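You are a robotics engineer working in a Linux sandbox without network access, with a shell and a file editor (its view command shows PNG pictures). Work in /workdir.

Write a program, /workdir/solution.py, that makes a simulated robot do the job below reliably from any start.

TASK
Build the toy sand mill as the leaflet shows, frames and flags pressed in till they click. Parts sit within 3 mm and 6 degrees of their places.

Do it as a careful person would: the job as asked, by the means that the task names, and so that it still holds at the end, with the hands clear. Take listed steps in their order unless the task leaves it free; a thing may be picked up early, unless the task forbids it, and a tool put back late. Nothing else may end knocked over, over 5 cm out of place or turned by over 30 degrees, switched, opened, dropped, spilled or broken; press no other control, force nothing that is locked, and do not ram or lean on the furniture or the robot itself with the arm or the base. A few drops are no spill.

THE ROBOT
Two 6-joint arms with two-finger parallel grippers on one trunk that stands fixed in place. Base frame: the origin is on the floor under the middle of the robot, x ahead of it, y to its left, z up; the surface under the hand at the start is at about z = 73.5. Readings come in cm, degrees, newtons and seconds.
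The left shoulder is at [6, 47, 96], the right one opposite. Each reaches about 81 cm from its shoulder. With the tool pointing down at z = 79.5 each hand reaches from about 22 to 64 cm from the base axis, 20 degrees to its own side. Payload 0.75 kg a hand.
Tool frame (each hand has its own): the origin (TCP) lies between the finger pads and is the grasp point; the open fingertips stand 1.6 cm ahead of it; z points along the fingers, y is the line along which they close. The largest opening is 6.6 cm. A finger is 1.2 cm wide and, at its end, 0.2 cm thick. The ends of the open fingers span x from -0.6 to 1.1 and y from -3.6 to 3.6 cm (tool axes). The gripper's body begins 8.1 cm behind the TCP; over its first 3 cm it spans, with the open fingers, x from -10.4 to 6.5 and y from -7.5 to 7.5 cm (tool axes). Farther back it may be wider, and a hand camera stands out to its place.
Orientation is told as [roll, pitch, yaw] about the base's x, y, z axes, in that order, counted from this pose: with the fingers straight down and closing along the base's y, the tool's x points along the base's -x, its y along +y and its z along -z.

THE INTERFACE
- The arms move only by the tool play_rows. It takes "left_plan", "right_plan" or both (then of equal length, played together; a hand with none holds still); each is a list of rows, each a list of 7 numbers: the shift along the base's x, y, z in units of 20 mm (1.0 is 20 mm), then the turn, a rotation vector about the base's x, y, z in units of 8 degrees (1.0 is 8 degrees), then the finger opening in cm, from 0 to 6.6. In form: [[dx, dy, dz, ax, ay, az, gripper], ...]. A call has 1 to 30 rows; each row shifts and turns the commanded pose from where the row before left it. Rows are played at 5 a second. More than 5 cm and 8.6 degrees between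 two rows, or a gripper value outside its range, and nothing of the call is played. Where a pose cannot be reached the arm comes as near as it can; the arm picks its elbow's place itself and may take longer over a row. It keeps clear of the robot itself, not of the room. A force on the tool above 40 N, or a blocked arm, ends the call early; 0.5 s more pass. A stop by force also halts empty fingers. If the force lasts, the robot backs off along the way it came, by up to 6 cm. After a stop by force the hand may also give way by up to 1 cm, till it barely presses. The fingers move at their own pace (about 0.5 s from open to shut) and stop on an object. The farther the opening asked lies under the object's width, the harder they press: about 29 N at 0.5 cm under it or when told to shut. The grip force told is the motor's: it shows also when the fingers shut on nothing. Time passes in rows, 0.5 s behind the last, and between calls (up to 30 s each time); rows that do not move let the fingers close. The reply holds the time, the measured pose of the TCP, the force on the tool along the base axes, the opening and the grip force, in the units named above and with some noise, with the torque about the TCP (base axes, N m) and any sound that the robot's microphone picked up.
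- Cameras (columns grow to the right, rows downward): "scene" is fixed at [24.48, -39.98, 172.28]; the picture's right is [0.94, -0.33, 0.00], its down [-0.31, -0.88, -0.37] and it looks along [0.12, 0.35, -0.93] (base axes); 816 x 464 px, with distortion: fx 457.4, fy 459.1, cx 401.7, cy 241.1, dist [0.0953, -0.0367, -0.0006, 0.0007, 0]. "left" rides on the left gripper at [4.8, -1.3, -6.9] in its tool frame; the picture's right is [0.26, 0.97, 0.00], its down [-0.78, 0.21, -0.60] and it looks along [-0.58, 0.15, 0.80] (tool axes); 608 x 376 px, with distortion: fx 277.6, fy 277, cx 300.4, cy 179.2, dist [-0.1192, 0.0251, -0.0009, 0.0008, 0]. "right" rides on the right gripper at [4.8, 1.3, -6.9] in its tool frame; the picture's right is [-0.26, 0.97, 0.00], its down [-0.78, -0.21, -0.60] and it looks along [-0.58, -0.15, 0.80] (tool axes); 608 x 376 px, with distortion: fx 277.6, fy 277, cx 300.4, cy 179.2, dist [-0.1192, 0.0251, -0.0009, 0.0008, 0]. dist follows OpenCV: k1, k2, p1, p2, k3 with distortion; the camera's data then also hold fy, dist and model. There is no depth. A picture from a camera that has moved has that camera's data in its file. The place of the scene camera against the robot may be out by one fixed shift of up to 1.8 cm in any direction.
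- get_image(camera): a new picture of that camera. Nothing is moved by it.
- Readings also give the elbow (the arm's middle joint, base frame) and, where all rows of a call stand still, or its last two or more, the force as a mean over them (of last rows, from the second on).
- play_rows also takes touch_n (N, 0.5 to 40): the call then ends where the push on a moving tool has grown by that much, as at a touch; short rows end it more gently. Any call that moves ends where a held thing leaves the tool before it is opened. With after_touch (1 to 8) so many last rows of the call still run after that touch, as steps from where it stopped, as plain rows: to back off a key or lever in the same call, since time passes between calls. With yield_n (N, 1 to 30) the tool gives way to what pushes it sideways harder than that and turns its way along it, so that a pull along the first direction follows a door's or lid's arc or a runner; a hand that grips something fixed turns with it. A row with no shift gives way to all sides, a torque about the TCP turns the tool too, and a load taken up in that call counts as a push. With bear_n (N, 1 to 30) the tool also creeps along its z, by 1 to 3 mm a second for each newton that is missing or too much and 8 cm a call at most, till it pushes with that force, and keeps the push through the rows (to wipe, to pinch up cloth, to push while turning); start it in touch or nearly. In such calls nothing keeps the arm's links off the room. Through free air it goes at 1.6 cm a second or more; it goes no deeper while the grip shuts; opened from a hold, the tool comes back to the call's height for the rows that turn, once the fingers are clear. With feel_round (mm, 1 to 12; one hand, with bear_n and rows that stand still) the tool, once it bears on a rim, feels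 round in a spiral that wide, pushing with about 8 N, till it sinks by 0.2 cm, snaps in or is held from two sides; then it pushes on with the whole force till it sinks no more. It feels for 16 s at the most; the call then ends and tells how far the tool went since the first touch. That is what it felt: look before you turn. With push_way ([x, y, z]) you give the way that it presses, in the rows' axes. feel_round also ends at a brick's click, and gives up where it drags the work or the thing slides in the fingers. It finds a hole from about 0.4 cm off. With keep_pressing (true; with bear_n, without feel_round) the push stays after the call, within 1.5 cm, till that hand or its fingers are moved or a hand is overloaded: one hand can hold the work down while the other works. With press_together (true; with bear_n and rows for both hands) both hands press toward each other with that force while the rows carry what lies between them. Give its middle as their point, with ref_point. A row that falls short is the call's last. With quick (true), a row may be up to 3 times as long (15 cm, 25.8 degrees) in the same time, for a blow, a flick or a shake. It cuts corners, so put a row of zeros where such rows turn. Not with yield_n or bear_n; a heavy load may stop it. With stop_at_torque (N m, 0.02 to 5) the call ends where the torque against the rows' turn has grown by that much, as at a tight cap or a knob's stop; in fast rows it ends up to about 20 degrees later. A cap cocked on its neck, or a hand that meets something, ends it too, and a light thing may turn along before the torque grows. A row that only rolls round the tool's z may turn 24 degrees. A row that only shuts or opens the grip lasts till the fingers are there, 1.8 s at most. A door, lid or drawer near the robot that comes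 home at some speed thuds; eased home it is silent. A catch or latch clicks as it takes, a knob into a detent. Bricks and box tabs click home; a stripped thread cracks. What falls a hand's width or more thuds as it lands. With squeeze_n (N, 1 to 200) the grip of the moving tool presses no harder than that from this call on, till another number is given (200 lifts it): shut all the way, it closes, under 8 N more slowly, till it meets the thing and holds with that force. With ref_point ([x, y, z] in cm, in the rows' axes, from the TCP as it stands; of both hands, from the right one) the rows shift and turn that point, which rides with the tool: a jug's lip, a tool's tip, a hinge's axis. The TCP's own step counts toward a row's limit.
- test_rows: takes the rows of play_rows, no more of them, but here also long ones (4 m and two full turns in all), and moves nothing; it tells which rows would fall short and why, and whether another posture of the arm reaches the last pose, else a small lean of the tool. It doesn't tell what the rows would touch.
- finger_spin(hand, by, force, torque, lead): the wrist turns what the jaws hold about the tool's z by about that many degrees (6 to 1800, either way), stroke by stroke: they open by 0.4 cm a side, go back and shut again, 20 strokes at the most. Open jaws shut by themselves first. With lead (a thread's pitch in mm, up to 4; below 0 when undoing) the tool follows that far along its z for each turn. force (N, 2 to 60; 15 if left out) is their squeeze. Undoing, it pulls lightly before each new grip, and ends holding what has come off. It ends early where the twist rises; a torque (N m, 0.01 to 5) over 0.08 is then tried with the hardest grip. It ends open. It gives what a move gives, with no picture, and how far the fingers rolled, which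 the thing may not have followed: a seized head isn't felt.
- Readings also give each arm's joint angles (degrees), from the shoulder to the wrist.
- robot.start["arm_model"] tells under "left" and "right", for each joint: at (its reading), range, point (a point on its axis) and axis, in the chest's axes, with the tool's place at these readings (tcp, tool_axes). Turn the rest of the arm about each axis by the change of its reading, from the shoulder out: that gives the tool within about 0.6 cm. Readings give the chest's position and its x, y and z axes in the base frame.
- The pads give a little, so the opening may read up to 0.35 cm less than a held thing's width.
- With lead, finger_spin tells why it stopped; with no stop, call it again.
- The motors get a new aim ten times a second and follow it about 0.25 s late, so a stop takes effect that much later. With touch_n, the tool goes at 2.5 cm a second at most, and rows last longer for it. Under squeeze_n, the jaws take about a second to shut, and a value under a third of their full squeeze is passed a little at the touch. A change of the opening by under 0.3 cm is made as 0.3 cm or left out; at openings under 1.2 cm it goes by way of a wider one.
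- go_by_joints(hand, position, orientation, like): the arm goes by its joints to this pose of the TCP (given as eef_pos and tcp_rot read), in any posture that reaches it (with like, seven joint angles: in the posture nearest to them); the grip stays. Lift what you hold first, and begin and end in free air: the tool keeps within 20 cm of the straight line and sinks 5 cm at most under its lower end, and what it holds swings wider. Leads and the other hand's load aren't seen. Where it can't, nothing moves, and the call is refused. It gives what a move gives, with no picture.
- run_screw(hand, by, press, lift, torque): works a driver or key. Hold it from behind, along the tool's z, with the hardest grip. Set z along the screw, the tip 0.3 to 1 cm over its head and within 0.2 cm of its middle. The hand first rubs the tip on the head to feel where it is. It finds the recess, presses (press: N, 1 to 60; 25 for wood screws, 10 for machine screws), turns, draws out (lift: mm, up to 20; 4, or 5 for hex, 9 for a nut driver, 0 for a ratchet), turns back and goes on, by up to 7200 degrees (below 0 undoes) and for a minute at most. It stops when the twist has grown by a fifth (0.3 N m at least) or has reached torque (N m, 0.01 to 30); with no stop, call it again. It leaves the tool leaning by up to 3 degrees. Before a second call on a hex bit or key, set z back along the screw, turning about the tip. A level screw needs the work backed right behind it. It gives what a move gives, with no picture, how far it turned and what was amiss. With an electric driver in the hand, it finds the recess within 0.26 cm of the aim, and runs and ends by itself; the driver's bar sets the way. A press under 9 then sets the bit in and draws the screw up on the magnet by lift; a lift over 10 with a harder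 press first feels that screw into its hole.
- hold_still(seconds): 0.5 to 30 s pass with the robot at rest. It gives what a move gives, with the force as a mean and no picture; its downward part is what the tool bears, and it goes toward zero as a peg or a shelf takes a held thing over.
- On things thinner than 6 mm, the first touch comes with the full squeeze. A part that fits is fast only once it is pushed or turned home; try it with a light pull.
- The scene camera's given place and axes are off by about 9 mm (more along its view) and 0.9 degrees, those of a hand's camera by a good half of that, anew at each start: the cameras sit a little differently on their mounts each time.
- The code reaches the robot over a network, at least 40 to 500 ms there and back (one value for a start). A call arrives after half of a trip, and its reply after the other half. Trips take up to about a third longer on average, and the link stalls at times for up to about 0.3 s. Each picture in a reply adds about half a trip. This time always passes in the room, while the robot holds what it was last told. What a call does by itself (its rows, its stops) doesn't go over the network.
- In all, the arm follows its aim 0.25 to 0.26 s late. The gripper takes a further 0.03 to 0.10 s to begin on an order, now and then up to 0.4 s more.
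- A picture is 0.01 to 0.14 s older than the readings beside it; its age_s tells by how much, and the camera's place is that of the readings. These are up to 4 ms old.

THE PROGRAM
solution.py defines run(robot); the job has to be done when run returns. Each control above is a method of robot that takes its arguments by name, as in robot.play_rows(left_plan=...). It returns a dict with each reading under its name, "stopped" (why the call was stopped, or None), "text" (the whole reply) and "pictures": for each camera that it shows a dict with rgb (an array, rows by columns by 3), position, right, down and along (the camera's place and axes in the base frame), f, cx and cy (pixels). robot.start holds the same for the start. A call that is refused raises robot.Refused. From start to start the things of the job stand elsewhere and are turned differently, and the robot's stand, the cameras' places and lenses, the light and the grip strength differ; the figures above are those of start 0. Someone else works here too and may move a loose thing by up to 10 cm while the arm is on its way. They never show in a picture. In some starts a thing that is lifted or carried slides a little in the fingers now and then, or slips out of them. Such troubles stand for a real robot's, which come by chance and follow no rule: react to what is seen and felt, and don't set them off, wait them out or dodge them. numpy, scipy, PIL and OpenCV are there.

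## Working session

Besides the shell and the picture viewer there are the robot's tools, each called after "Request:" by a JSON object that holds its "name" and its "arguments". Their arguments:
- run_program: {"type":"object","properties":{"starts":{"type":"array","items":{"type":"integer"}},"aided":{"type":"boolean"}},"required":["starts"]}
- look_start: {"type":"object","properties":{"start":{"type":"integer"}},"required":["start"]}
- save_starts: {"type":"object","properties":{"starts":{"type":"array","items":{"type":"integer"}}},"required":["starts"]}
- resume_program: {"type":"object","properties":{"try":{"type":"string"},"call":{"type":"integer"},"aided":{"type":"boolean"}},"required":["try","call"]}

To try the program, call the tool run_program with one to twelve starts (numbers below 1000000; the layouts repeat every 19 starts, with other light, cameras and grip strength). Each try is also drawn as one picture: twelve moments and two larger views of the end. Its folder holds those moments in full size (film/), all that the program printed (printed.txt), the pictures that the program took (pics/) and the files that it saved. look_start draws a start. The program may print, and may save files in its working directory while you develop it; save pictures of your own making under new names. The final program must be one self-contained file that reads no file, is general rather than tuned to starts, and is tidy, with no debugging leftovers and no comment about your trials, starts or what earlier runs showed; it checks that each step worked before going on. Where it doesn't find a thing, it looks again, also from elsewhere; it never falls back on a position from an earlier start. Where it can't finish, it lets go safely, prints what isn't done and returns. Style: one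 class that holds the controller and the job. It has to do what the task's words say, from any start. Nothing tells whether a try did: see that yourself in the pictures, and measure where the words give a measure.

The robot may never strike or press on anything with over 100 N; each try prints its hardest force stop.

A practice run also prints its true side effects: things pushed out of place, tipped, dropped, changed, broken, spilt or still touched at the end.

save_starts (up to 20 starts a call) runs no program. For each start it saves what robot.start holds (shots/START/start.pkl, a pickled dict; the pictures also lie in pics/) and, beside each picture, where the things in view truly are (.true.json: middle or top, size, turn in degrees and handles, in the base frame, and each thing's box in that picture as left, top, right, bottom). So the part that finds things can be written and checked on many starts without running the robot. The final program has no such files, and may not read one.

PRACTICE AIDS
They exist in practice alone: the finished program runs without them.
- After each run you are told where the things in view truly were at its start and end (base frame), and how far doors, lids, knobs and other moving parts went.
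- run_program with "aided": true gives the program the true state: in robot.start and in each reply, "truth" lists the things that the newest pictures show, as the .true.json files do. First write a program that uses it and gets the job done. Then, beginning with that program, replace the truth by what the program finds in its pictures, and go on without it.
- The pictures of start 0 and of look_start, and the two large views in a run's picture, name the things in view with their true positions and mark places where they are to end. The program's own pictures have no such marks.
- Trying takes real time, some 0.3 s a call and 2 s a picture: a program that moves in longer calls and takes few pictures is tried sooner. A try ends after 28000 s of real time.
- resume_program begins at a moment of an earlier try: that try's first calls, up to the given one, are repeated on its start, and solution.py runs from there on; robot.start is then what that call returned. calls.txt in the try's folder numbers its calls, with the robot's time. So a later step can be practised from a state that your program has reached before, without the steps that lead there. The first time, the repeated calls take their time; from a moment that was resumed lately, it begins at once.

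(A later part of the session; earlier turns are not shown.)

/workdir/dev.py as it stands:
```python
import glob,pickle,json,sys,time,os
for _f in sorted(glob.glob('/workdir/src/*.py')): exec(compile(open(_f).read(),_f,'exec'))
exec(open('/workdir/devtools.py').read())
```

```bash
cd /workdir && cat src/e_vision.py src/f_search.py
```

```text
# ------------------------------------------------------------------------------------ vision

# Hue, its tolerance and the least saturation of each plastic, after white balance.
HUES = {"pink": (333, 14, 0.22), "red": (358, 11, 0.40), "orange": (19, 6.5, 0.55), "yellow": (48, 8.5, 0.52),
        "blue": (219, 14, 0.38), "purple": (272, 22, 0.28), "wood": (31, 11, 0.22)}
# The same for glossy faces, which take on some of the colour of what they mirror.
GLEAMS = {"pink": (330, 45, 0.2), "red": (346, 24, 0.3), "orange": (26, 16, 0.62), "yellow": (55, 13, 0.42),
          "purple": (282, 38, 0.2)}
ALIKE = {"pink": ("pink", "red"), "red": ("pink", "red")}
PLASTICS = "pink", "red", "orange", "yellow", "green", "blue", "purple"


def soft(value, width):
    return np.clip(0.5 + value / width, 0, 1)


def white_of(rgb):
    """Colour of the brightest neutral surfaces in a picture."""
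    pixels = cv2.blur(rgb, (3, 3))[::2, ::2].reshape(-1, 3).astype(np.float32)
    pixels = pixels[pixels.min(1) > 0.72 * pixels.max(1)]
    pixels = pixels[pixels.max(1) < 253]
    return np.median(pixels[pixels[:, 0] >= np.percentile(pixels[:, 0], 88)], 0)


def make_view(picture, white, camera_pose):
    """A white-balanced picture with its lens and its pose.  Large black areas are hands, and blocked."""
    image = picture["rgb"].astype(np.float32) / white.astype(np.float32)
    view = SimpleNamespace(
        image=image, hsv=cv2.cvtColor(cv2.GaussianBlur(image, (0, 0), 0.7), cv2.COLOR_RGB2HSV), masks={},
        pose=camera_pose, stiffness=None, tools={}, size=np.array(image.shape[1::-1]),
        focal=np.array([picture["f"], picture.get("fy", picture["f"])]),
        centre=np.array([picture["cx"], picture["cy"]]), lens=np.array(picture.get("dist", np.zeros(5)), float))
    black = (colour_mask(view, "black") > 0.5) & (view.hsv[..., 1] < 0.45)
    view.blocked = cv2.dilate(cv2.erode(black.astype(np.float32), np.ones((7, 7))), np.ones((9, 9)))
    return view


def block_fingers(view, tool, width):
    """Marks the pixels that a hand's fingers cover."""
    for side in (-1, 1):
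        rings = [apply(inv(view.pose) @ tool, finger_ring(back, side, width)) for back in range(8)]
        for pair in zip(rings, rings[1:]):
            if np.vstack(pair)[:, 2].min() > 1:
                hull = cv2.convexHull(np.round(project(view, np.vstack(pair))).astype(np.int32))
                cv2.fillConvexPoly(view.blocked, hull, 1)
                cv2.polylines(view.blocked, [hull], True, 1, 3)


def hue_mask(view, middle, tolerance, least):
    hue, saturation, value = cv2.split(view.hsv)
    return (soft(tolerance - np.abs(wrap(hue - middle)), 3) * soft(saturation - least, 0.12)
            * soft(saturation * value - 0.08, 0.04))


def colour_mask(view, colour, pure=False):
    """How much each pixel looks like this colour, from 0 to 1.  That of white goes with the brightness."""
    if (colour, pure) not in view.masks:
        _, saturation, value = cv2.split(view.hsv)
        if colour == "black":
            mask = soft(0.38 - value, 0.08) * soft(0.10 - saturation * value, 0.03)
        elif colour == "white":
            mask = soft(0.22 - saturation, 0.1) * np.maximum(value - 0.3, 0) / 0.6
        elif colour == "green":
            red, green, blue = cv2.split(cv2.GaussianBlur(view.image, (0, 0), 0.7) + 0.02)
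            mask = (soft(0.76 - (red + blue) / 2 / green, 0.2) * soft(green / red - 0.97, 0.1)
                    * soft(green / blue - 1.15, 0.1))
        else:
            mask = hue_mask(view, *HUES[colour])
            if colour in GLEAMS and not pure:
                mask = np.maximum(mask, hue_mask(view, *GLEAMS[colour]))
        view.masks[colour, pure] = mask.astype(np.float32)
    return view.masks[colour, pure]


def project(view, points):
    """Pixels of points that are given in the camera's own axes."""
    xy = np.clip(points[..., :2] / np.maximum(points[..., 2:], 0.1), -3, 3)
    x, y = xy[..., 0], xy[..., 1]
    k1, k2, p1, p2, k3 = view.lens
    r2 = x * x + y * y
    gain = np.maximum(1 + r2 * (k1 + r2 * (k2 + r2 * k3)), 0.6)
    bent = np.stack([x * gain + 2 * p1 * x * y + p2 * (r2 + 2 * x * x),
                     y * gain + 2 * p2 * x * y + p1 * (r2 + 2 * y * y)], -1)
    return bent * view.focal + view.centre


def pixels_of(view, points):
    return project(view, apply(inv(view.pose), points))


def sample(image, pixels):
    """Values of an image at an array of pixels that has two or three axes."""
    grid = np.ascontiguousarray(pixels if pixels.ndim == 3 else pixels[None], np.float32)
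    if not grid.size:
        return np.zeros(pixels.shape[:-1] + image.shape[2:], np.float32)
    values = cv2.remap(image, grid, None, cv2.INTER_LINEAR, borderMode=cv2.BORDER_REPLICATE)
    return values if pixels.ndim == 3 else values[0]


def in_picture(view, pixels, margin=4):
    return ((pixels > margin) & (pixels < view.size - 1 - margin)).all(-1)


def screen_of(shape, relative):
    """The faces of a mesh that are turned to the camera, made ready for `behind`."""
    front = ((inv(relative)[:3, 3] - shape.anchors) * shape.normals).sum(1) > 0
    corners = apply(relative, shape.triangles[front[shape.owners]])
    sides = np.cross(np.roll(corners, -1, 1), np.roll(corners, -2, 1))
    volume = (sides[:, 0] * corners[:, 0]).sum(1)
    keep = np.abs(volume) > 1e-6
    flat = (corners[..., :2] / np.maximum(corners[..., 2:], 0.1)).reshape(-1, 2)
    return SimpleNamespace(
        front=front, low=flat.min(0, initial=9), high=flat.max(0, initial=-9),
        signs=-np.sign(volume[keep]).astype(np.float32),
        sides=(sides[keep] / volume[keep, None, None]).transpose(1, 0, 2).astype(np.float32))


def behind(screen, points):
    """Which of these points, in the camera's axes, the screen hides."""
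    flat = points[:, :2] / np.maximum(points[:, 2:], 0.1)
    near = np.flatnonzero(((flat > screen.low) & (flat < screen.high)).all(1))
    hidden = np.zeros(len(points), bool)
    a, b, c = screen.sides @ points[near].T.astype(np.float32)
    hidden[near] = screen.signs @ ((a > 0) & (b > 0) & (c > 0) & (a + b + c > 1.003)) > 0.5
    return hidden


def visible_edges(view, parts, spacing=4.0):
    """For each part, points on the edges that the camera sees, in the part's own axes."""
    relatives = [inv(view.pose) @ place_of(part, view) for part in parts]
    screens = [screen_of(part.kind.mesh, relative) for part, relative in zip(parts, relatives)]
    cores = [screen_of(part.kind.core, relative) for part, relative in zip(parts, relatives) if part.kind.core]
    found = []
    for part, relative, screen in zip(parts, relatives, screens):
        shape = part.kind.mesh
        first, second = screen.front[shape.first], screen.front[shape.second]
        edges = np.flatnonzero((first != second) & shape.convex | first & second & shape.sharp)
        start = np.where(first[edges, None], shape.start[edges], shape.end[edges])
        run = np.where(first[edges, None], shape.end[edges], shape.start[edges]) - start
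        ends = project(view, apply(relative, np.array([start, start + run])))
        length = np.minimum(norm(ends[1] - ends[0], axis=1), 600) + 1e-9
        total = np.cumsum(length)
        marks = np.arange(spacing / 2, length.sum() - 1e-6, spacing)
        index = np.searchsorted(total, marks)
        points = start[index] + run[index] * (1 - (total[index] - marks) / length[index])[:, None]
        along, rim = unit(run[index]), (first != second)[edges][index]
        seen = apply(relative, points)
        pixels = project(view, seen)
        keep = np.flatnonzero((seen[:, 2] > 2) & in_picture(view, pixels) & (sample(view.blocked, pixels) < 0.5))
        for other in screens + cores:
            keep = keep[~behind(other, seen[keep])]
        points, along, rim, seen = points[keep], along[keep], rim[keep], seen[keep]
        beside = 30 * (seen + unit(np.cross(seen, along @ relative[:3, :3].T)) * seen[:, 2:] * 2.5 / view.focal[0])
        outline = rim.copy()
        for other, cover in zip(parts, screens):
            if other.kind.colour in ALIKE.get(part.kind.colour, (part.kind.colour,)):
                outline[outline] = ~behind(cover, beside[outline])
        if part.kind.core:
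            outline[outline] = ~behind(screen_of(part.kind.core, relative), beside[outline])
        found.append(SimpleNamespace(part=part, points=points, along=along, rim=rim, outline=outline))
    return found


def edge_pixels(view, part, points, along):
    """Pixels of edge points and the edges' outward normals in the picture."""
    relative = inv(view.pose) @ place_of(part, view)
    pixels = project(view, apply(relative, points))
    tangent = unit(project(view, apply(relative, points + 0.01 * along)) - pixels)
    return pixels, np.c_[-tangent[:, 1], tangent[:, 0]]


def best_peak(response, steps, reach):
    """Place and height of each row's best local maximum, nearer ones preferred."""
    left, middle, right = response[:, :-2], response[:, 1:-1], response[:, 2:]
    steps = steps[1:-1]
    merit = np.where((middle >= left) & (middle > right), middle, 0) * np.exp(-0.7 * (steps / reach) ** 2)
    rows, best = np.arange(len(merit)), merit.argmax(1)
    a, b, c = left[rows, best], middle[rows, best], right[rows, best]
    fraction = np.clip(0.5 * (a - c) / np.minimum(a - 2 * b + c, -1e-9), -0.5, 0.5)
    return steps[best] + fraction * (steps[1] - steps[0]), np.where(merit[rows, best] > 0, b, 0)


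def colour_steps(view, colour, pixels, normals, reach):
    """Distance along each normal to where the part's colour ends, with a weight."""
    steps = np.arange(-reach - 3.0, reach + 4.0)
    line = pixels[:, None] + normals[:, None] * steps[:, None]
    mask = sample(colour_mask(view, colour), line)
    beyond = np.maximum(mask, sample(view.blocked, line))
    response = 0.6 * (mask[:, 1:-3] - beyond[:, 3:-1]) + 0.4 * (mask[:, :-4] - beyond[:, 4:])
    distance, height = best_peak(response, steps[2:-2], reach)
    return distance, soft(height - 0.4, 0.4)


def sharp_steps(view, colour, pixels, normals, rim, reach):
    """Distance along each normal to the nearest clear edge on the part's colour, with a weight."""
    steps = np.arange(-reach - 1.0, reach + 1.1, 0.5)
    line = pixels[:, None] + normals[:, None] * steps[:, None]
    tangents = np.c_[normals[:, 1], -normals[:, 0]][:, None]
    colours = sum(sample(view.image, line + k * tangents) for k in (-1.2, 0, 1.2)) / 3
    colours = cv2.GaussianBlur(colours, (5, 1), 0.9, borderType=cv2.BORDER_REPLICATE)
    distance, height = best_peak(norm(colours[:, 2:] - colours[:, :-2], axis=2), steps[1:-1], reach)
    mask = colour_mask(view, colour)
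    inner, outer = (pixels + normals * (distance[:, None] + k) for k in (-2.0, 2.0))
    belongs = np.maximum(sample(mask, inner), sample(mask, outer) * ~rim)
    return distance, soft(belongs - 0.35, 0.4) * soft(height - 0.055, 0.07) * np.where(rim, 1.0, 0.6)


def loosen(each, shift, rotation, prior=None):
    """Frees a view or a part for the next fit, with these spreads, each one number or three."""
    each.prior = each.pose if prior is None else prior
    each.stiffness = np.diag(1 / np.r_[np.broadcast_to(shift, 3), np.broadcast_to(rotation, 3)] ** 2)


def measure(view, edges, reach):
    """Where the picture shows the edges of one part, as pixels with normals and weights."""
    part = edges.part
    coarse = reach > 4
    pick = edges.outline if coarse and part.kind.colour != "white" else np.ones(len(edges.points), bool)
    points = edges.points[pick]
    if not len(points):
        return None
    pixels, normals = edge_pixels(view, part, points, edges.along[pick])
    if coarse and part.kind.colour != "white":
        distance, weight = colour_steps(view, part.kind.colour, pixels, normals, reach)
    else:
        distance, weight = sharp_steps(view, part.kind.colour, pixels, normals, edges.rim[pick], reach)
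    return SimpleNamespace(view=view, part=part, points=points, normals=normals, weight=weight, error=distance,
                           outline=edges.outline[pick], target=pixels + normals * distance[:, None])


def adjust(free, matches, scale):
    """One robust Gauss-Newton step for the free poses.  Returns their information matrix."""
    slot = {id(each): slice(6 * k, 6 * k + 6) for k, each in enumerate(free)}
    matrix, vector = np.zeros((6 * len(free), 6 * len(free))), np.zeros(6 * len(free))
    for each in free:
        matrix[slot[id(each)], slot[id(each)]] = each.stiffness
        vector[slot[id(each)]] = each.stiffness @ offset(each.pose, each.prior)
    for match in matches:
        view, part = match.view, match.part
        world = apply(place_of(part, view), match.points)
        pixels = pixels_of(view, world[None] + np.vstack([0 * Z, 0.01 * np.eye(3)])[:, None])
        slope = ((pixels[1:] - pixels[0]) * match.normals).sum(2).T / 0.01
        match.error = ((match.target - pixels[0]) * match.normals).sum(1)
        weight = match.weight / (1 + (match.error / scale) ** 2) ** 2 / scale ** 2
        blocks = []
        for each, outer, sign in ((part, carrier_of(part, view), 1), (part.base, pose(), 1), (view, pose(), -1)):
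            if id(each) in slot:
                lever = np.radians(np.cross(world - (outer @ each.pose)[:3, 3], slope))
                blocks.append((slot[id(each)], sign * np.c_[slope @ outer[:3, :3], lever @ outer[:3, :3]]))
        for rows, a in blocks:
            vector[rows] += a.T @ (weight * match.error)
            for columns, b in blocks:
                matrix[rows, columns] += a.T @ (weight[:, None] * b)
    step = np.linalg.solve(matrix, vector)
    for each in free:
        each.pose = moved(each.pose, *step[slot[id(each)]].reshape(2, 3))
    return matrix


def fit(views, parts, reaches=(12, 7, 4, 2.5, 2), spacing=4.0):
    """Moves the loosened views and parts till the meshes' edges lie on those in the pictures.

    Leaves in each view and part `support`, the count of its outline points that were found, `score`,
    their share, and `detail`, a like measure for the inner edges.  The loosened ones also get
    `spread`, the covariance of their pose.
    """
    free = [each for each in (*views, *parts) if each.stiffness is not None]
    for reach in reaches:
        matches = [measure(view, edges, reach) for view in views for edges in visible_edges(view, parts, spacing)]
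        matches = [match for match in matches if match]
        for factor in (1.0, 0.7, 0.55):
            matrix = adjust(free, matches, reach * factor)
    spread = np.linalg.inv(matrix)
    for k, each in enumerate(free):
        each.spread, each.stiffness = spread[6 * k:6 * k + 6, 6 * k:6 * k + 6], None
    for each in (*views, *parts):
        own = [match for match in matches if match.view is each or match.part is each]
        found = np.concatenate([[]] + [(m.weight > 0.3) & (np.abs(m.error) < 1.2) for m in own])
        outline = np.concatenate([[]] + [m.outline for m in own])
        each.support = found @ outline
        each.score, each.detail = np.array([each.support, (found - 0.3) @ (1 - outline)]) / max(outline.sum(), 8)


def best_shift(view, edge_sets, reach):
    """The shift in pixels that lays the outlines best on their colours, and how well (up to 1)."""
    steps = np.arange(-reach, reach + 1, 2.0)
    shifts = np.stack(np.meshgrid(steps, steps), -1).reshape(-1, 1, 2)
    merit, count = np.zeros(len(shifts)), 0
    for edges in edge_sets:
        pick = edges.outline
        pixels, normals = edge_pixels(view, edges.part, edges.points[pick], edges.along[pick])
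        mask = colour_mask(view, edges.part.kind.colour)
        merit += (sample(mask, shifts + pixels - 3 * normals) - sample(mask, shifts + pixels + 3 * normals)).sum(1)
        count += len(pixels)
    merit *= 1 - 0.15 * (norm(shifts[:, 0], axis=1) / max(reach, 1)) ** 2
    return shifts[merit.argmax(), 0], merit.max() / max(count, 15)


# ------------------------------------------------------------------------------------ search
# Parts are looked for in a plan of the table: columns go along x, rows along y.

CELL, PLAN_LEVEL, PLAN_CORNER, PLAN_SIZE = 0.2, TABLE + 1.2, np.array([10.0, -70.0]), (360, 680)
TABLE_TOP = np.array([[18.0, -64.0], [69.0, 58.0]])     # Where a part can lie within the arms' reach.


def cells_of(view, points):
    """Where in the plan the camera sees these points."""
    rays = points - view.pose[:3, 3]
    flat = view.pose[:2, 3] + rays[:, :2] * (PLAN_LEVEL - view.pose[2, 3]) / np.minimum(rays[:, 2:], -1)
    return (flat - PLAN_CORNER) / CELL


def silhouette(view, shape, place, flatten, canvas):
    """Draws a mesh filled on the canvas; `flatten` takes its points there."""
    corners = np.round(16 * flatten(apply(place, shape.corners))).astype(np.int32)
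    for face in np.flatnonzero(((apply(inv(place), view.pose[:3, 3]) - shape.anchors) * shape.normals).sum(1) > 0):
        cv2.fillPoly(canvas, [corners[shape.cuts[face]:shape.cuts[face + 1]]], 1, shift=4)
    return canvas


def cover(view, parts):
    """The pixels that these parts take."""
    canvas = np.zeros_like(view.blocked)
    for part in parts:
        if apply(inv(view.pose), middle_of(part))[2] > 3:
            silhouette(view, part.kind.mesh, place_of(part, view), lambda points: pixels_of(view, points), canvas)
    return canvas


def evidence(view, colour, others, level, pure=False):
    """The pixels that show a colour to this level, and those in which nothing else is in the way."""
    in_the_way = [other for other in others if other.kind.colour not in ("wood", "blue")]
    hidden = np.maximum(view.blocked, cv2.dilate(cover(view, in_the_way), np.ones((5, 5))))
    if colour in ("wood", "blue"):
        hidden = np.max([hidden] + [colour_mask(view, plastic, True) for plastic in PLASTICS], 0)
    mask = soft(colour_mask(view, colour, pure) - level, 0.1)
    alike = cover(view, [other for other in others if other.kind.colour in ALIKE.get(colour, (colour,))])
    mask *= 1 - np.maximum(view.blocked, cv2.dilate(alike, np.ones((5, 5))))
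    return mask, np.maximum(1 - hidden, mask)


def overlap(view, part, others):
    """How well a part's silhouette agrees with its colour in a view, and the share of it that is in sight."""
    shape, level = cover(view, [part]), 0.5
    if part.kind.colour == "white" and shape.any():
        level = max(0.8 * float(np.percentile(colour_mask(view, "white")[shape > 0], 60)), level)
    mask, free = evidence(view, part.kind.colour, others, level)
    both, around = (shape * mask).sum(), (cv2.dilate(shape, np.ones((11, 11))) * mask).sum()
    inside = in_picture(view, pixels_of(view, apply(place_of(part, view), part.kind.cloud[::5])), 0).mean()
    return both / ((shape * free).sum() + around - both + 1), inside * (shape * free).sum() / (shape.sum() + 1)


def resting_poses(its_kind, step):
    """Ways in which a part may lie on the table at x = y = 0, each with the number of its rest."""
    for number, rest in enumerate(its_kind.rests):
        level = norm(rest) % 180 == 0
        yaws = range(0, 180 if level and its_kind.flips else 360, 360 if level and its_kind.axis is Z else step)
        for yaw in range(-24, 25, 6) if its_kind.colour == "wood" else yaws:
            rotation = turn(yaw * Z) @ turn(rest)
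            yield number, pose((TABLE - (its_kind.mesh.corners @ rotation[2]).min()) * Z, rotation)


def patches(view, its_kind, others, region):
    """Patches of a kind's colour, each as the plan of the colour, the plan of what is in sight, and its cell.

    White is common in the room, so it is tried at many levels, and only patches with a hole count.
    """
    grid = np.stack(np.meshgrid(*(np.arange(2, size, 5) for size in PLAN_SIZE)), -1) * CELL + PLAN_CORNER
    pixels = pixels_of(view, np.dstack([grid, np.full(grid.shape[:2], PLAN_LEVEL)]))
    pixels = cv2.resize(pixels.astype(np.float32), PLAN_SIZE)
    size = np.prod(np.sort(its_kind.mesh.high - its_kind.mesh.low)[1:]) / CELL ** 2
    white = its_kind.colour == "white"
    least, most = (0.4 * size, 1.8 * size) if white else (0.08 * size, 4 * size)
    for level in np.arange(0.6, 1.4, 0.13).tolist() if white else (0.5,):
        mask, free = (cv2.remap(image, pixels, None, cv2.INTER_LINEAR)
                      for image in evidence(view, its_kind.colour, others, level, True))
        _, labels, stats, middles = cv2.connectedComponentsWithStats((mask > 0.5).astype(np.uint8))
        areas = stats[:, cv2.CC_STAT_AREA]
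        for label in np.flatnonzero((least < areas) & (areas < most)):
            spot = np.r_[middles[label] * CELL + PLAN_CORNER, PLAN_LEVEL]
            if (spot[:2] < region[0]).any() or (spot[:2] > region[1]).any() or angle(view.pose[:3, 3] - spot, Z) > 50:
                continue
            if white:
                contours = cv2.findContours((labels == label).astype(np.uint8), cv2.RETR_LIST, cv2.CHAIN_APPROX_SIMPLE)[0]
                if not any(1 < cv2.contourArea(contour) * CELL ** 2 < 7 for contour in contours):
                    continue
            yield mask, free, middles[label].round()


def guesses(view, its_kind, others, region):
    """Poses at which a part of this kind would explain a patch of its colour."""
    shape, half = its_kind.mesh, 22
    cells = max(0.68 * norm(shape.high - shape.low) / CELL / half, 1)     # Of the plan, to one of the template.
    for mask, free, cell in patches(view, its_kind, others, region):
        spot = np.r_[cell * CELL + PLAN_CORNER, PLAN_LEVEL]
        window = np.c_[cells * np.eye(2), cell - 1.5 * half * cells]
        colour, sight = (cv2.warpAffine(image, window, (3 * half + 1,) * 2, flags=cv2.WARP_INVERSE_MAP | cv2.INTER_LINEAR)
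                         for image in (mask, free))
        for rest, place in resting_poses(its_kind, 12):
            centre, ray = apply(place, shape.middle), view.pose[:3, 3] - spot
            place = moved(place, spot + ray * (centre[2] + 0.7 - spot[2]) / ray[2] - centre)
            form = silhouette(view, shape, place, lambda points: 3 * ((cells_of(view, points) - cell) / cells + half) + 1,
                              np.zeros((6 * half + 3,) * 2, np.float32))
            form = cv2.resize(form, (2 * half + 1,) * 2, interpolation=cv2.INTER_AREA)
            both, seen, around = (cv2.matchTemplate(image, template, cv2.TM_CCORR) for image, template in (
                (colour, form), (sight, form), (colour, cv2.dilate(form, np.ones((7, 7))))))
            _, merit, _, where = cv2.minMaxLoc(both / (0.8 * seen + 0.2 * form.sum() + around - both))
            place = moved(place, np.r_[(np.array(where) - half / 2) * cells * CELL, 0])
            yield SimpleNamespace(merit=merit, pose=place, rest=rest, view=view)


def refine(part, views, others, reaches=(10, 6, 4, 3, 2)):
    """Fits a part that lies still to several views, as the last of them has it, and rates the fit."""
    views = [copy(view) for view in views]
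    for view in views[:-1]:
        loosen(view, 0.12, 0.35)
    loosen(part, 1.0, 10)
    fit(views, [part], reaches, 2.5 if part.kind.grips else 5.0)
    agreement, in_sight = np.array([overlap(view, part, others) for view in views]).T
    part.merit = part.score * (agreement @ in_sight) / max(in_sight.sum(), 0.8)
    part.last_merit = views[-1].score * agreement[-1]


def search(views, its_kind, others, region=TABLE_TOP):
    """The best find of a part of this kind in these views, or None."""
    tried, finds = [], []
    options = [guess for view in views for guess in guesses(view, its_kind, others, region)]
    options.sort(key=lambda guess: -guess.merit)
    for guess in options:
        if guess.merit < max(0.35, options[0].merit - 0.25):
            break
        rivals = [misfit(its_kind, guess.pose, other.pose) for other in tried if other.rest == guess.rest]
        if len(rivals) > 2 or any(shift < 1.5 and rotation < 20 for shift, rotation in rivals):
            continue
        tried.append(guess)
        part = thing(its_kind, guess.pose)
        refine(part, [guess.view], others, (24, 16) * (its_kind.colour in ("wood", "blue")) + (10, 6, 4, 3, 2))
        sights = sorted(((overlap(view, part, others)[1], k) for k, view in enumerate(views) if view is not guess.view))
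        more = [views[k] for in_sight, k in sights[-3:] if in_sight > 0.5]
        if more:
            refine(part, more + [guess.view], others)
        finds.append(part)
    return max(finds, key=likelihood, default=None)


def likelihood(find):
    """For choosing between finds: inner edges count, and so do lying low and standing upright."""
    bottom = apply(find.pose, find.kind.mesh.corners)[:, 2].min() - TABLE
    afloat = np.clip(max(bottom - 2.0, -0.4 - bottom), 0, 1.5)
    return find.merit * (1 + 0.7 * find.detail / max(find.score, 0.3)) * (1 + 0.1 * (find.pose[2, 2] > 0.9) - 0.2 * afloat)


def convincing(find):
    return find is not None and find.merit > 0.33 and find.detail > 0
```

```bash
cd /workdir && cat devwrap.py t_full.py ed.py; cat devtools.py | head -80; cat tmp/vf.py
```

```text
class Rec:
    "records every call; pictures stay in pics/"
    def __init__(s,robot):
        s.r=robot; s.start=robot.start; s.Refused=robot.Refused; s.n=0; s.pics=0; s.f=open('rec.pkl','wb'); s.truth={}
        pickle.dump(('start',{},robot.start),s.f)
    def __getattr__(s,name):
        def call(**kw):
            o=getattr(s.r,name)(**kw); s.n+=1
            if name=='get_image': s.pics+=1; s.seen=o.get('truth',[])
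            pickle.dump((name,kw,dict(o,pictures={c:{k:v for k,v in p.items() if k!='rgb'} for c,p in (o.get('pictures') or {}).items()})),s.f); s.f.flush()
            return o
        return call

import traceback,io
class KP(pickle.Pickler):
    def persistent_id(s,o):
        if isinstance(o,NS) and KINDS.get(getattr(o,'name',None)) is o: return o.name
class KU(pickle.Unpickler):
    def persistent_load(s,n): return KINDS[n]
LOG=None
def log(*a): print(*a,file=LOG or sys.stdout,flush=True)
def ps(p): return '%s %s'%(p[:3,3].round(2),turn_of(p).round(1))
def ts(t): return '%s yaw%.0f tilt%.0f roll%.0f'%(t[:3,3].round(1),wrap(heading(t[:,1])-90),np.degrees(np.arctan2(-t[2,0],-t[2,2])),np.degrees(np.arcsin(t[2,1])))
_fit=fit; DEV=NS(b=None,f=None,n=0,quiet=0)
def fit(views,parts,*a):
    b=DEV.b; keep=b and not DEV.quiet and all(hasattr(v,'pic') for v in views)
    if keep:
        lite=[NS(**{k:x for k,x in vars(v).items() if k not in('image','hsv','masks','blocked')}) for v in views]
        KP(DEV.f).dump((b.robot.n,lite,parts,a)); DEV.f.flush(); before=[x.pose for x in (parts[-1],parts[0],views[0])]
    _fit(views,parts,*a)
    if keep:
        p=parts[-1]; log('  fit#%d'%DEV.n,p.kind.name,'held' if p.base and p.base.hand else '','s%.2f n%d'%(p.score,p.support),offset(before[0],p.pose),*(('| base s%.2f'%parts[0].score,offset(before[1],parts[0].pose)) if len(parts)>1 else ()),'| views',np.array([v.score for v in views])); DEV.n+=1
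_search=search
def search(*a):
    DEV.quiet+=1
    try: p=_search(*a)
    finally: DEV.quiet-=1
    if DEV.b and len(a[0])>1: log('  search',a[1].name,p and ('m%.2f d%.2f'%(p.merit,p.detail),middle_of(p),round(angle(p.pose[:3,2],Z))))
    return p
STD=('stops so far','time','left_','right_','chest','left joints','right joints')
class Dev(MillBuilder):
    def __init__(s,robot):
        global LOG
        LOG=open('log.txt','w'); super().__init__(Rec(robot)); DEV.b=s; DEV.f=open('fits.pkl','wb'); s.k=0; s.notes=[]
    def at(s): return '[%d t%.0f cpu%.0f]'%(s.robot.n,s.reply['time'],time.process_time())
    def look(s,arm,picture=None):
        v=super().look(arm,picture)
        if picture is None: v.pic=s.robot.pics-1; v.widths={h:a.width for h,a in s.arms.items()}; v.first=v.pose
        return v
    def take_in(s,r):
        super().take_in(r); x=[l for l in r['text'].split('\n') if not l.startswith(STD)]
        if x and s.robot.n: log('  !!',s.at(),x)
    def save(s,tag):
        f=open('state_%s.pkl'%tag,'wb'); KP(f).dump({k:v for k,v in vars(s).items() if k!='robot'}); f.close()
    def plan(s,part,goal):
        s.save('plan%d'%s.robot.n); o=super().plan(part,goal)
        log(' plan',s.at(),part.kind.name,middle_of(part),o[0].hand,ts(o[2]),'w',o[1].width,'direct' if o[3] is goal else 'via '+ps(o[3].pose)); return o
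    def play(s,arm,c):
        super().play(arm,c)
        if getattr(s,'trace',None): log('     at',apply(arm.pose,s.trace[1])-apply(*s.trace))
    def insert(s,arm,part,home,click):
        s.trace=(home,apply(part.pose,part.kind.foot))
        try: o=super().insert(arm,part,home,click)
        finally: s.trace=None
        log('  insert',s.at(),o,s.clicked)
        if not o: s.notes.append('%d:miss'%s.k)
        return o
    def report(s,x):
        log('MISHAP',s.at(),x); s.notes.append('%d:%s'%(s.k,x))
    def travel(s,arm,tool):
        super().travel(arm,tool); e=offset(arm.pose,tool); log('  travel',s.at(),arm.hand[0],ts(tool),'q',arm.q.round(),'err %.1f %.1f'%(norm(e[:3]),norm(e[3:])))
    def route(s,arm,tool):
        o=super().route(arm,tool)
        if not o[1]: log('   route not clear',arm.hand[0],ts(tool))
        return o
    def nudge(s,arm,*a):
        e=super().nudge(arm,*a); getattr(s,'trace',None) or log('    nudge',e); return e
    def push(s,arm,q,point,force,*a):
        super().push(arm,q,point,force,*a); log('   push',s.at(),force,offset(forward(arm.hand,q),arm.pose),s.reply[arm.hand+'_wrist_force'],'w',arm.width)
    def place(s,arm,part,site):
        try: return super().place(arm,part,site)
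        finally: log(' placed',s.at(),part.kind.name,misfit(part.kind,place_of(part),s.site_pose(site)),ps(part.pose),s.true(part.kind.name))
    def true(s,name):
        T=getattr(s.robot,'seen',[]); B=[t for t in T if 'basin' in t['name']]; P=[t for t in T if NAMES.get(t['name'])==name]
        if not B: return 'ABS '+' '.join('%s y%.0f t%d'%(t['centre'],t['yaw'],t['tilt']) for t in P)
        b=pose(np.array(B[0]['centre'])-.8*Z,turn(Z*B[0]['yaw']))
        return 'TRUE '+' '.join('%s y%.0f t%d'%(apply(inv(b),t['centre']),wrap(t['yaw']-B[0]['yaw']),t['tilt']) for t in P)+' basin %s %s'%(B[0]['centre'],B[0]['yaw'])
    def do_step(s,*a):
        s.save('step%d'%s.k); log('STEP',s.k,a[0].name,s.at())
        try: super().do_step(*a)
        except RuntimeError as e:
            if a[0].name not in ('flag','cup','yellow wheel','purple wheel'): raise
            s.report('GIVEN UP'); s.free_hands()
            for t in [t for t in s.things if t.kind is a[0] and t.seat is None][:1]: s.things=[x for x in s.things if x is not t]
        s.k+=1
    def set_basin(s):
        s.save('basin'); log('BASIN',s.at(),[a.bias for a in s.arms.values()]); super().set_basin()

def run(robot):
    cv2.setNumThreads(1); b=Dev(robot)
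    try: b.build()
    except Exception: log(traceback.format_exc()); print('FAILED at step',b.k,traceback.format_exc().split('\n')[-2])
    log('END',b.at()); print(b.at(),'; '.join(b.notes)[:600])
def sub(f,a,b):
    f='/workdir/src/'+f+'.py' if '.' not in f else f
    s=open(f).read(); assert s.count(a)==1,(f,a,s.count(a)); open(f,'w').write(s.replace(a,b))
def redef(f,name,new):
    "replace a whole def (function or method) by new text"
    import re
    f='/workdir/src/'+f+'.py' if '.' not in f else f
    L=open(f).read().split('\n'); I=[i for i,l in enumerate(L) if re.match(r'( {4})?def '+name+r'\(',l)]; assert len(I)==1,(name,I)
    i=I[0]; ind=len(L[i])-len(L[i].lstrip()); j=i+1
    while j<len(L) and (not L[j].strip() or len(L[j])-len(L[j].lstrip())>ind): j+=1
    if new:
        while not L[j-1].strip(): j-=1
    open(f,'w').write('\n'.join(L[:i]+(new.strip('\n').split('\n') if new else [])+L[j:]))
import glob,pickle,json,sys,time,os
np.set_printoptions(suppress=True,precision=2,linewidth=200)
NS=SimpleNamespace
NAMES={'blue mill basin':'basin','pink catch cup':'cup','large yellow wheel':'yellow wheel','small purple wheel':'purple wheel','green mill deck':'green deck','white mill deck':'white deck','red mill funnel':'funnel','yellow mill sieve':'sieve','tall red frame':'red frame','short orange frame':'orange frame','green flag':'flag','frame board':'frame board','wheel board':'wheel board'}
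def draw(view,parts,size=380,focus=None,label='',pad=12,block=False,raw=False):
    E=visible_edges(view,parts,2.0)
    P=[pixels_of(view,apply(place_of(e.part,view),e.points)) for e in E]
    F=np.vstack([p for p,e in zip(P,E) if focus is None or any(e.part is f for f in focus)]+[np.zeros((0,2))])
    if not len(F): F=np.array([[0,0],view.size])
    c=(F.min(0)+F.max(0))/2; h=(F.max(0)-F.min(0)).max()/2+pad; s=-size/2/h
    im=(np.clip(view.image[...,::-1]*.85,0,1)**.8*255).astype(np.uint8)
    if block: im[...,0]=np.minimum(im[...,0]+90*view.blocked,255)
    im=cv2.warpAffine(im,np.array([[s,0,size/2-c[0]*s],[0,s,size/2-c[1]*s]]),(size,size),flags=cv2.INTER_CUBIC)
    for p,e in zip(P,[] if raw else E):
        for q,o in zip((p-c)*s+size/2,e.outline):
            cv2.circle(im,(int(q[0]*8),int(q[1]*8)),4,(255,255,0) if o else ((255,255,255) if e.part.kind.colour!='white' else (0,0,255)),-1,cv2.LINE_AA,3)
    cv2.putText(im,label,(4,14),0,0.45,(0,0,0),3); cv2.putText(im,label,(4,14),0,0.45,(0,255,255),1)
    return im
def sheet(ims,cols,name='/workdir/tmp/m.png'):
    ims=list(ims)
    while len(ims)%cols: ims.append(ims[0]*0)
    cv2.imwrite(name,np.vstack([np.hstack(ims[i:i+cols]) for i in range(0,len(ims),cols)]))
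def true_things(s):
    T={}
    for f in glob.glob(f'/workdir/shots/{s%19}/pics/*.true.json'):
        for t in json.load(open(f))['things']: T[t['name'],tuple(t['centre'])]=t
    return list(T.values())
def load(run):
    "recorded calls of a run, with the pictures' file names put in"
    d=run if '/' in run else glob.glob(f'/workdir/runs/{run}')[0]; R=[]; f=open(d+'/rec.pkl','rb')
    try:
        while True: R.append(pickle.load(f))
    except Exception: pass
    F=sorted(glob.glob(d+'/pics/*.png'),key=lambda n:int(os.path.basename(n).split('_')[0])); G=[r for r in R if r[0]=='get_image']
    for r,n in zip(G,F[len(F)-len(G):]):
        assert r[1]['camera'] in n; r[2]['pictures'][r[1]['camera']]['file']=n
    return R
def pic(r):
    p=r[2]['pictures'][r[1]['camera']]; return dict(p,rgb=cv2.imread(p['file'])[...,::-1].copy())
import sys; sys.path.insert(0,'/workdir')
from dev import *
exec(open('/workdir/devwrap.py').read())
class Run:
    def __init__(s,run):
        s.d=glob.glob(f'/workdir/runs/{run}')[0]; s.R=load(s.d); s.G=[r for r in s.R if r[0]=='get_image']; s.off=[]; s.f=open(s.d+'/fits.pkl','rb')
        try:
            while True: o=s.f.tell(); KU(s.f).load(); s.off.append(o)
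        except Exception: pass
    def view(s,l):
        v=make_view(pic(s.G[l.pic]),l.arm.white,l.first)
        for h,w in l.widths.items(): block_fingers(v,l.first@inv(l.arm.mount) if h==l.arm.hand else l.tools[h],w)
        vars(v).update(vars(l)); return v
    def fit(s,k):
        s.f.seek(s.off[k]); n,L,parts,a=KU(s.f).load(); return [s.view(l) for l in L],parts,a
    def state(s,tag):
        b=MillBuilder.__new__(MillBuilder); vars(b).update(KU(open(f'{s.d}/state_{tag}.pkl','rb')).load()); return b
if __name__=='__main__':
    ims=[]; size=int(os.environ.get('S',400)); cols=int(os.environ.get('C',4))
    for a in sys.argv[1:]:
        if '_' in a: r=Run(a); continue
        V,P,A=r.fit(int(a.strip('br')))
        if 'b' not in a: fit(V,P,*A); print(a,P[-1].kind.name,'%.2f'%P[-1].score,ps(place_of(P[-1],V[-1])))
        for v in V: ims.append(draw(v,P,size,None if os.environ.get('ALL') else [P[-1]],a+v.arm.hand[0],int(os.environ.get('PAD',15)),raw='r' in a))
    sheet(ims,min(cols,len(ims)))
```

View /workdir/start0/pics/000_scene.png

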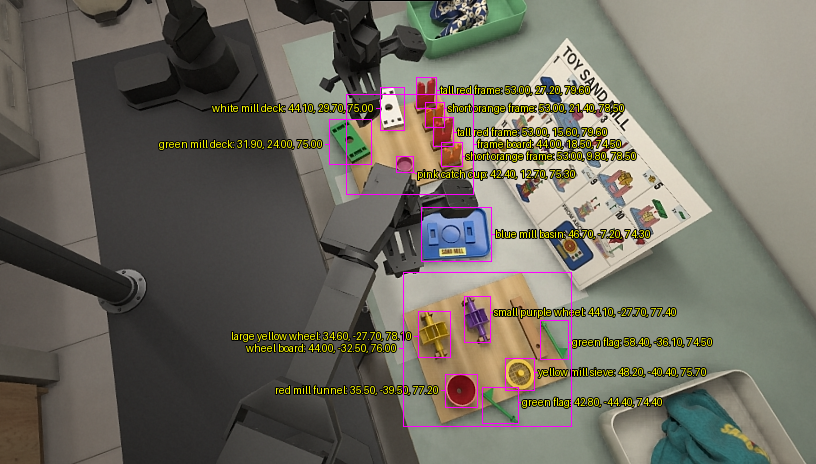

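```bash
cd /workdir && cat dev.py; cat src/c_mesh.py | head -100; ls runs/014_start15; grep -n -A30 "STEP 9" runs/014_start15/log.txt | cut -c1-220 | head -20; grep -n "MISHAP\|plan" runs/014_start15/log.txt | tail -12 | cut -c1-220
```

```text
import glob,pickle,json,sys,time,os
for _f in sorted(glob.glob('/workdir/src/*.py')): exec(compile(open(_f).read(),_f,'exec'))
exec(open('/workdir/devtools.py').read())
# ------------------------------------------------------------------------------------ meshes
# A face is a list of loops: its outline, counter-clockwise from outside, and then its holes.


def circle(radius, z, x=0.0, count=28):
    a = np.arange(count) * 2 * np.pi / count
    radius *= 1 + (np.pi / count) ** 2 / 4
    return np.c_[x + radius * np.cos(a), radius * np.sin(a), np.full(count, z)]


def rectangle(half_x, half_y, z, x=0.0, y=0.0):
    return np.array([[x + i * half_x, y + j * half_y, z] for i, j in ((1, 1), (-1, 1), (-1, -1), (1, -1))])


def rounded(half_x, half_y, radius, z):
    corners = rectangle(half_x - radius, half_y - radius, z)
    return np.array([corner + radius * np.array([np.cos(a), np.sin(a), 0])
                     for k, corner in enumerate(corners) for a in np.linspace(k, k + 1, 7) * np.pi / 2])


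def loft(rings, bottom=True, top=True):
    """Skin over a stack of rings.  Rings that go downward make the wall of a hole."""
    faces = [[np.array([a[i - 1], a[i], b[i], b[i - 1]])] for a, b in zip(rings, rings[1:]) for i in range(len(a))]
    return faces + [[rings[0][::-1]]] * bottom + [[rings[-1]]] * top


def lathe(profile, count=28):
    return loft([circle(radius, z, count=count) for radius, z in profile])


def block(low, high, through=(), blind=()):
    """A block between two rings, with holes that are given as rings from the top down."""
    faces = loft([low, high], False, False)
    faces.append([high] + [hole[0][::-1] for hole in (*through, *blind)])
    faces.append([low[::-1]] + [hole[-1] for hole in through])
    for hole in through:
        faces += loft(hole, False, False)
    for hole in blind:
        faces += loft(hole, False, True)
    return faces


def plate(outline, half):
    return loft([np.c_[outline, np.full(len(outline), z)] for z in (-half, half)])


def placed(faces, rotation):
    return [[loop @ rotation.T for loop in face] for face in faces]


def mesh(faces):
    """Signed triangles to test what is hidden, and edges with their two faces to find in pictures."""
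    normals, anchors, triangles, owners, edges = [], [], [], [], {}
    for index, face in enumerate(faces):
        normals.append(unit(np.cross(face[0], np.roll(face[0], -1, 0)).sum(0)))
        anchors.append(face[0][0])
        for loop in face:
            triangles += [(loop[0], a, b) for a, b in zip(loop[1:], loop[2:])]
            owners += [index] * (len(loop) - 2)
            keys = [tuple(point) for point in np.round(loop, 6)]
            for i in range(len(loop)):
                edges.setdefault(frozenset((keys[i - 1], keys[i])), [loop[i - 1], loop[i], index, index])[3] = index
    normals, triangles = np.array(normals), np.array(triangles)
    start, end, first, second = (np.array(column) for column in zip(*edges.values()))
    low, high = triangles.min((0, 1)), triangles.max((0, 1))
    return SimpleNamespace(
        corners=np.vstack([face[0] for face in faces]), cuts=np.cumsum([0] + [len(face[0]) for face in faces]),
        normals=normals, anchors=np.array(anchors), triangles=triangles, owners=np.array(owners),
        start=start, end=end, first=first, second=second, low=low, high=high, middle=(low + high) / 2,
        sharp=(normals[first] * normals[second]).sum(1) < 0.8,
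        convex=(np.cross(normals[first], normals[second]) * (end - start)).sum(1) > 0)


def cloud_of(faces, spacing=0.3):
    """Points all over the faces, to keep the hands clear of them."""
    points = []
    for outline, *_ in faces:
        for a, b in zip(outline, np.roll(outline, -1, 0)):
            points.append(np.linspace(a, b, int(norm(b - a) / spacing) + 2))
        first = unit(outline[1] - outline[0])
        axes = np.array([first, np.cross(unit(np.cross(outline, np.roll(outline, -1, 0)).sum(0)), first)])
        flat = ((outline - outline[0]) @ axes.T).astype(np.float32)
        grid = np.stack(np.meshgrid(*map(np.arange, flat.min(0), flat.max(0), (spacing, spacing))), -1).reshape(-1, 2)
        inside = np.array([cv2.pointPolygonTest(flat, point, False) > 0 for point in grid.tolist()], bool)
        points.append(outline[0] + grid[inside] @ axes)
    return thinned(np.vstack(points), 0.8 * spacing)


def thinned(points, spacing):
    return points[np.unique(np.round(points / spacing), axis=0, return_index=True)[1]]


calls.txt
film
film.png
fits.pkl
log.txt
pics
printed.txt
rec.pkl
solution.py
state_basin.pkl
state_plan109.pkl
state_plan137.pkl
state_plan167.pkl
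state_plan196.pkl
state_plan232.pkl
state_plan26.pkl
state_plan313.pkl
state_plan356.pkl
state_plan389.pkl
state_plan456.pkl
state_plan494.pkl
state_plan51.pkl
state_plan537.pkl
state_plan573.pkl
state_plan651.pkl
state_plan655.pkl
state_plan659.pkl
state_plan663.pkl
state_plan667.pkl
state_plan707.pkl
state_plan81.pkl
state_step0.pkl
state_step1.pkl
state_step10.pkl
state_step11.pkl
state_step12.pkl
state_step2.pkl
state_step3.pkl
state_step4.pkl
state_step5.pkl
state_step6.pkl
state_step7.pkl
state_step8.pkl
state_step9.pkl
606:STEP 9 flag [573 t818 cpu103]
607- plan [573 t818 cpu104] flag [ 46.23 -35.03  74.86] right [ 47.7 -34.6  76.3] yaw-22 tilt34 roll3 w 0.6 direct
608-  travel [574 t823 cpu104] r [ 41.2 -35.   86.4] yaw8 tilt-0 roll0 q [ 19.  14. 113.  -0.  54.  11.] err 0.6 0.4
609-  fit#90 flag  s0.86 n101 [-0.05 -0.05 -0.08  3.51  0.62  0.48] | views [0.86]
610-  fit#91 flag  s0.86 n98 [ 0.   -0.06 -0.16  4.25  0.21  0.48] | views [0.86]
611-  travel [576 t826 cpu104] r [ 47.9 -34.6  80.7] yaw-22 tilt33 roll-0 q [ 28.  24. 118. -59.  28. 101.] err 0.6 0.4
612-  fit#92 flag  s0.93 n219 [ 0.2  -0.09  0.03 -0.89 -1.6  -0.17] | views [0.87 0.98]
613-    nudge [ 0.4   0.02  0.57 -0.65 -3.28 -0.41]
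614-    nudge [ 0.11  0.    0.   -0.13 -2.23 -0.09]
615-    nudge [-0.02  0.   -0.14 -0.13 -1.73 -0.09]
616-    nudge [-0.11 -0.04  0.03 -0.07 -1.28  0.06]
617-    nudge [ 0.01 -0.14  0.18 -0.13 -2.03 -0.23]
618-    nudge [ 0.17  0.14  0.17  0.21 -2.31  0.35]
619-    nudge [ 0.04 -0.03 -0.08  0.13 -2.3   0.1 ]
620-  fit#93 flag held s0.91 n103 [ 0.23  0.11  0.06 16.19  4.54 -9.3 ] | views [0.91]
621-  travel [591 t854 cpu105] r [31.4 -3.  96.4] yaw-147 tilt-57 roll0 q [ 72.  12. 114. -82.  32. -77.] err 0.5 0.8
622-  travel [592 t857 cpu105] l [27.3  7.1 96.8] yaw-60 tilt40 roll0 q [ 62.  -1. 117.  -2.  23.   3.] err 0.6 0.8
623-  fit#94 flag held s0.96 n214 [-0.19  0.04 -0.11  0.84 -3.17 -1.29] | base s0.88 [ 0.34  0.3   0.21  0.02 -0.62 -0.81] | views [0.86 0.91]
624-    nudge [ 0.09 -0.01  0.46  2.62 -2.89 -0.28]
625-    nudge [ 0.1  -0.17  0.02  1.8  -1.82  0.04]
485: plan [456 t655 cpu92] orange frame [53.8  14.83 78.39] left [53.8 14.6 80.6] yaw-90 tilt5 roll0 w 4.4 direct
526: plan [494 t705 cpu95] purple wheel [ 45.   -22.64  77.19] right [ 45.3 -22.6  79.8] yaw-0 tilt0 roll-0 w 2.6 direct
573: plan [537 t764 cpu99] white deck [55.13 40.14 73.93] left [55.1 40.1 75.3] yaw-5 tilt16 roll1 w 5.2 direct
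607: plan [573 t818 cpu104] flag [ 46.23 -35.03  74.86] right [ 47.7 -34.6  76.3] yaw-22 tilt34 roll3 w 0.6 direct
683:MISHAP [651 t917 cpu111] the flag cannot be taken to its place from where it seems to lie
687:MISHAP [655 t929 cpu113] the flag cannot be taken to its place from where it seems to lie
691:MISHAP [659 t936 cpu115] the flag cannot be taken to its place from where it seems to lie
695:MISHAP [663 t944 cpu117] the flag cannot be taken to its place from where it seems to lie
699:MISHAP [667 t952 cpu120] the flag cannot be taken to its place from where it seems to lie
700:MISHAP [667 t952 cpu120] GIVEN UP
702: plan [667 t952 cpu121] funnel [ 36.32 -34.49  76.84] right [ 36.6 -34.3  79.6] yaw45 tilt1 roll1 w 5.8 direct
740: plan [707 t1011 cpu127] sieve [ 37.43 -44.04  74.82] right [ 37.7 -44.   76.6] yaw0 tilt0 roll-0 w 1.2 direct
```

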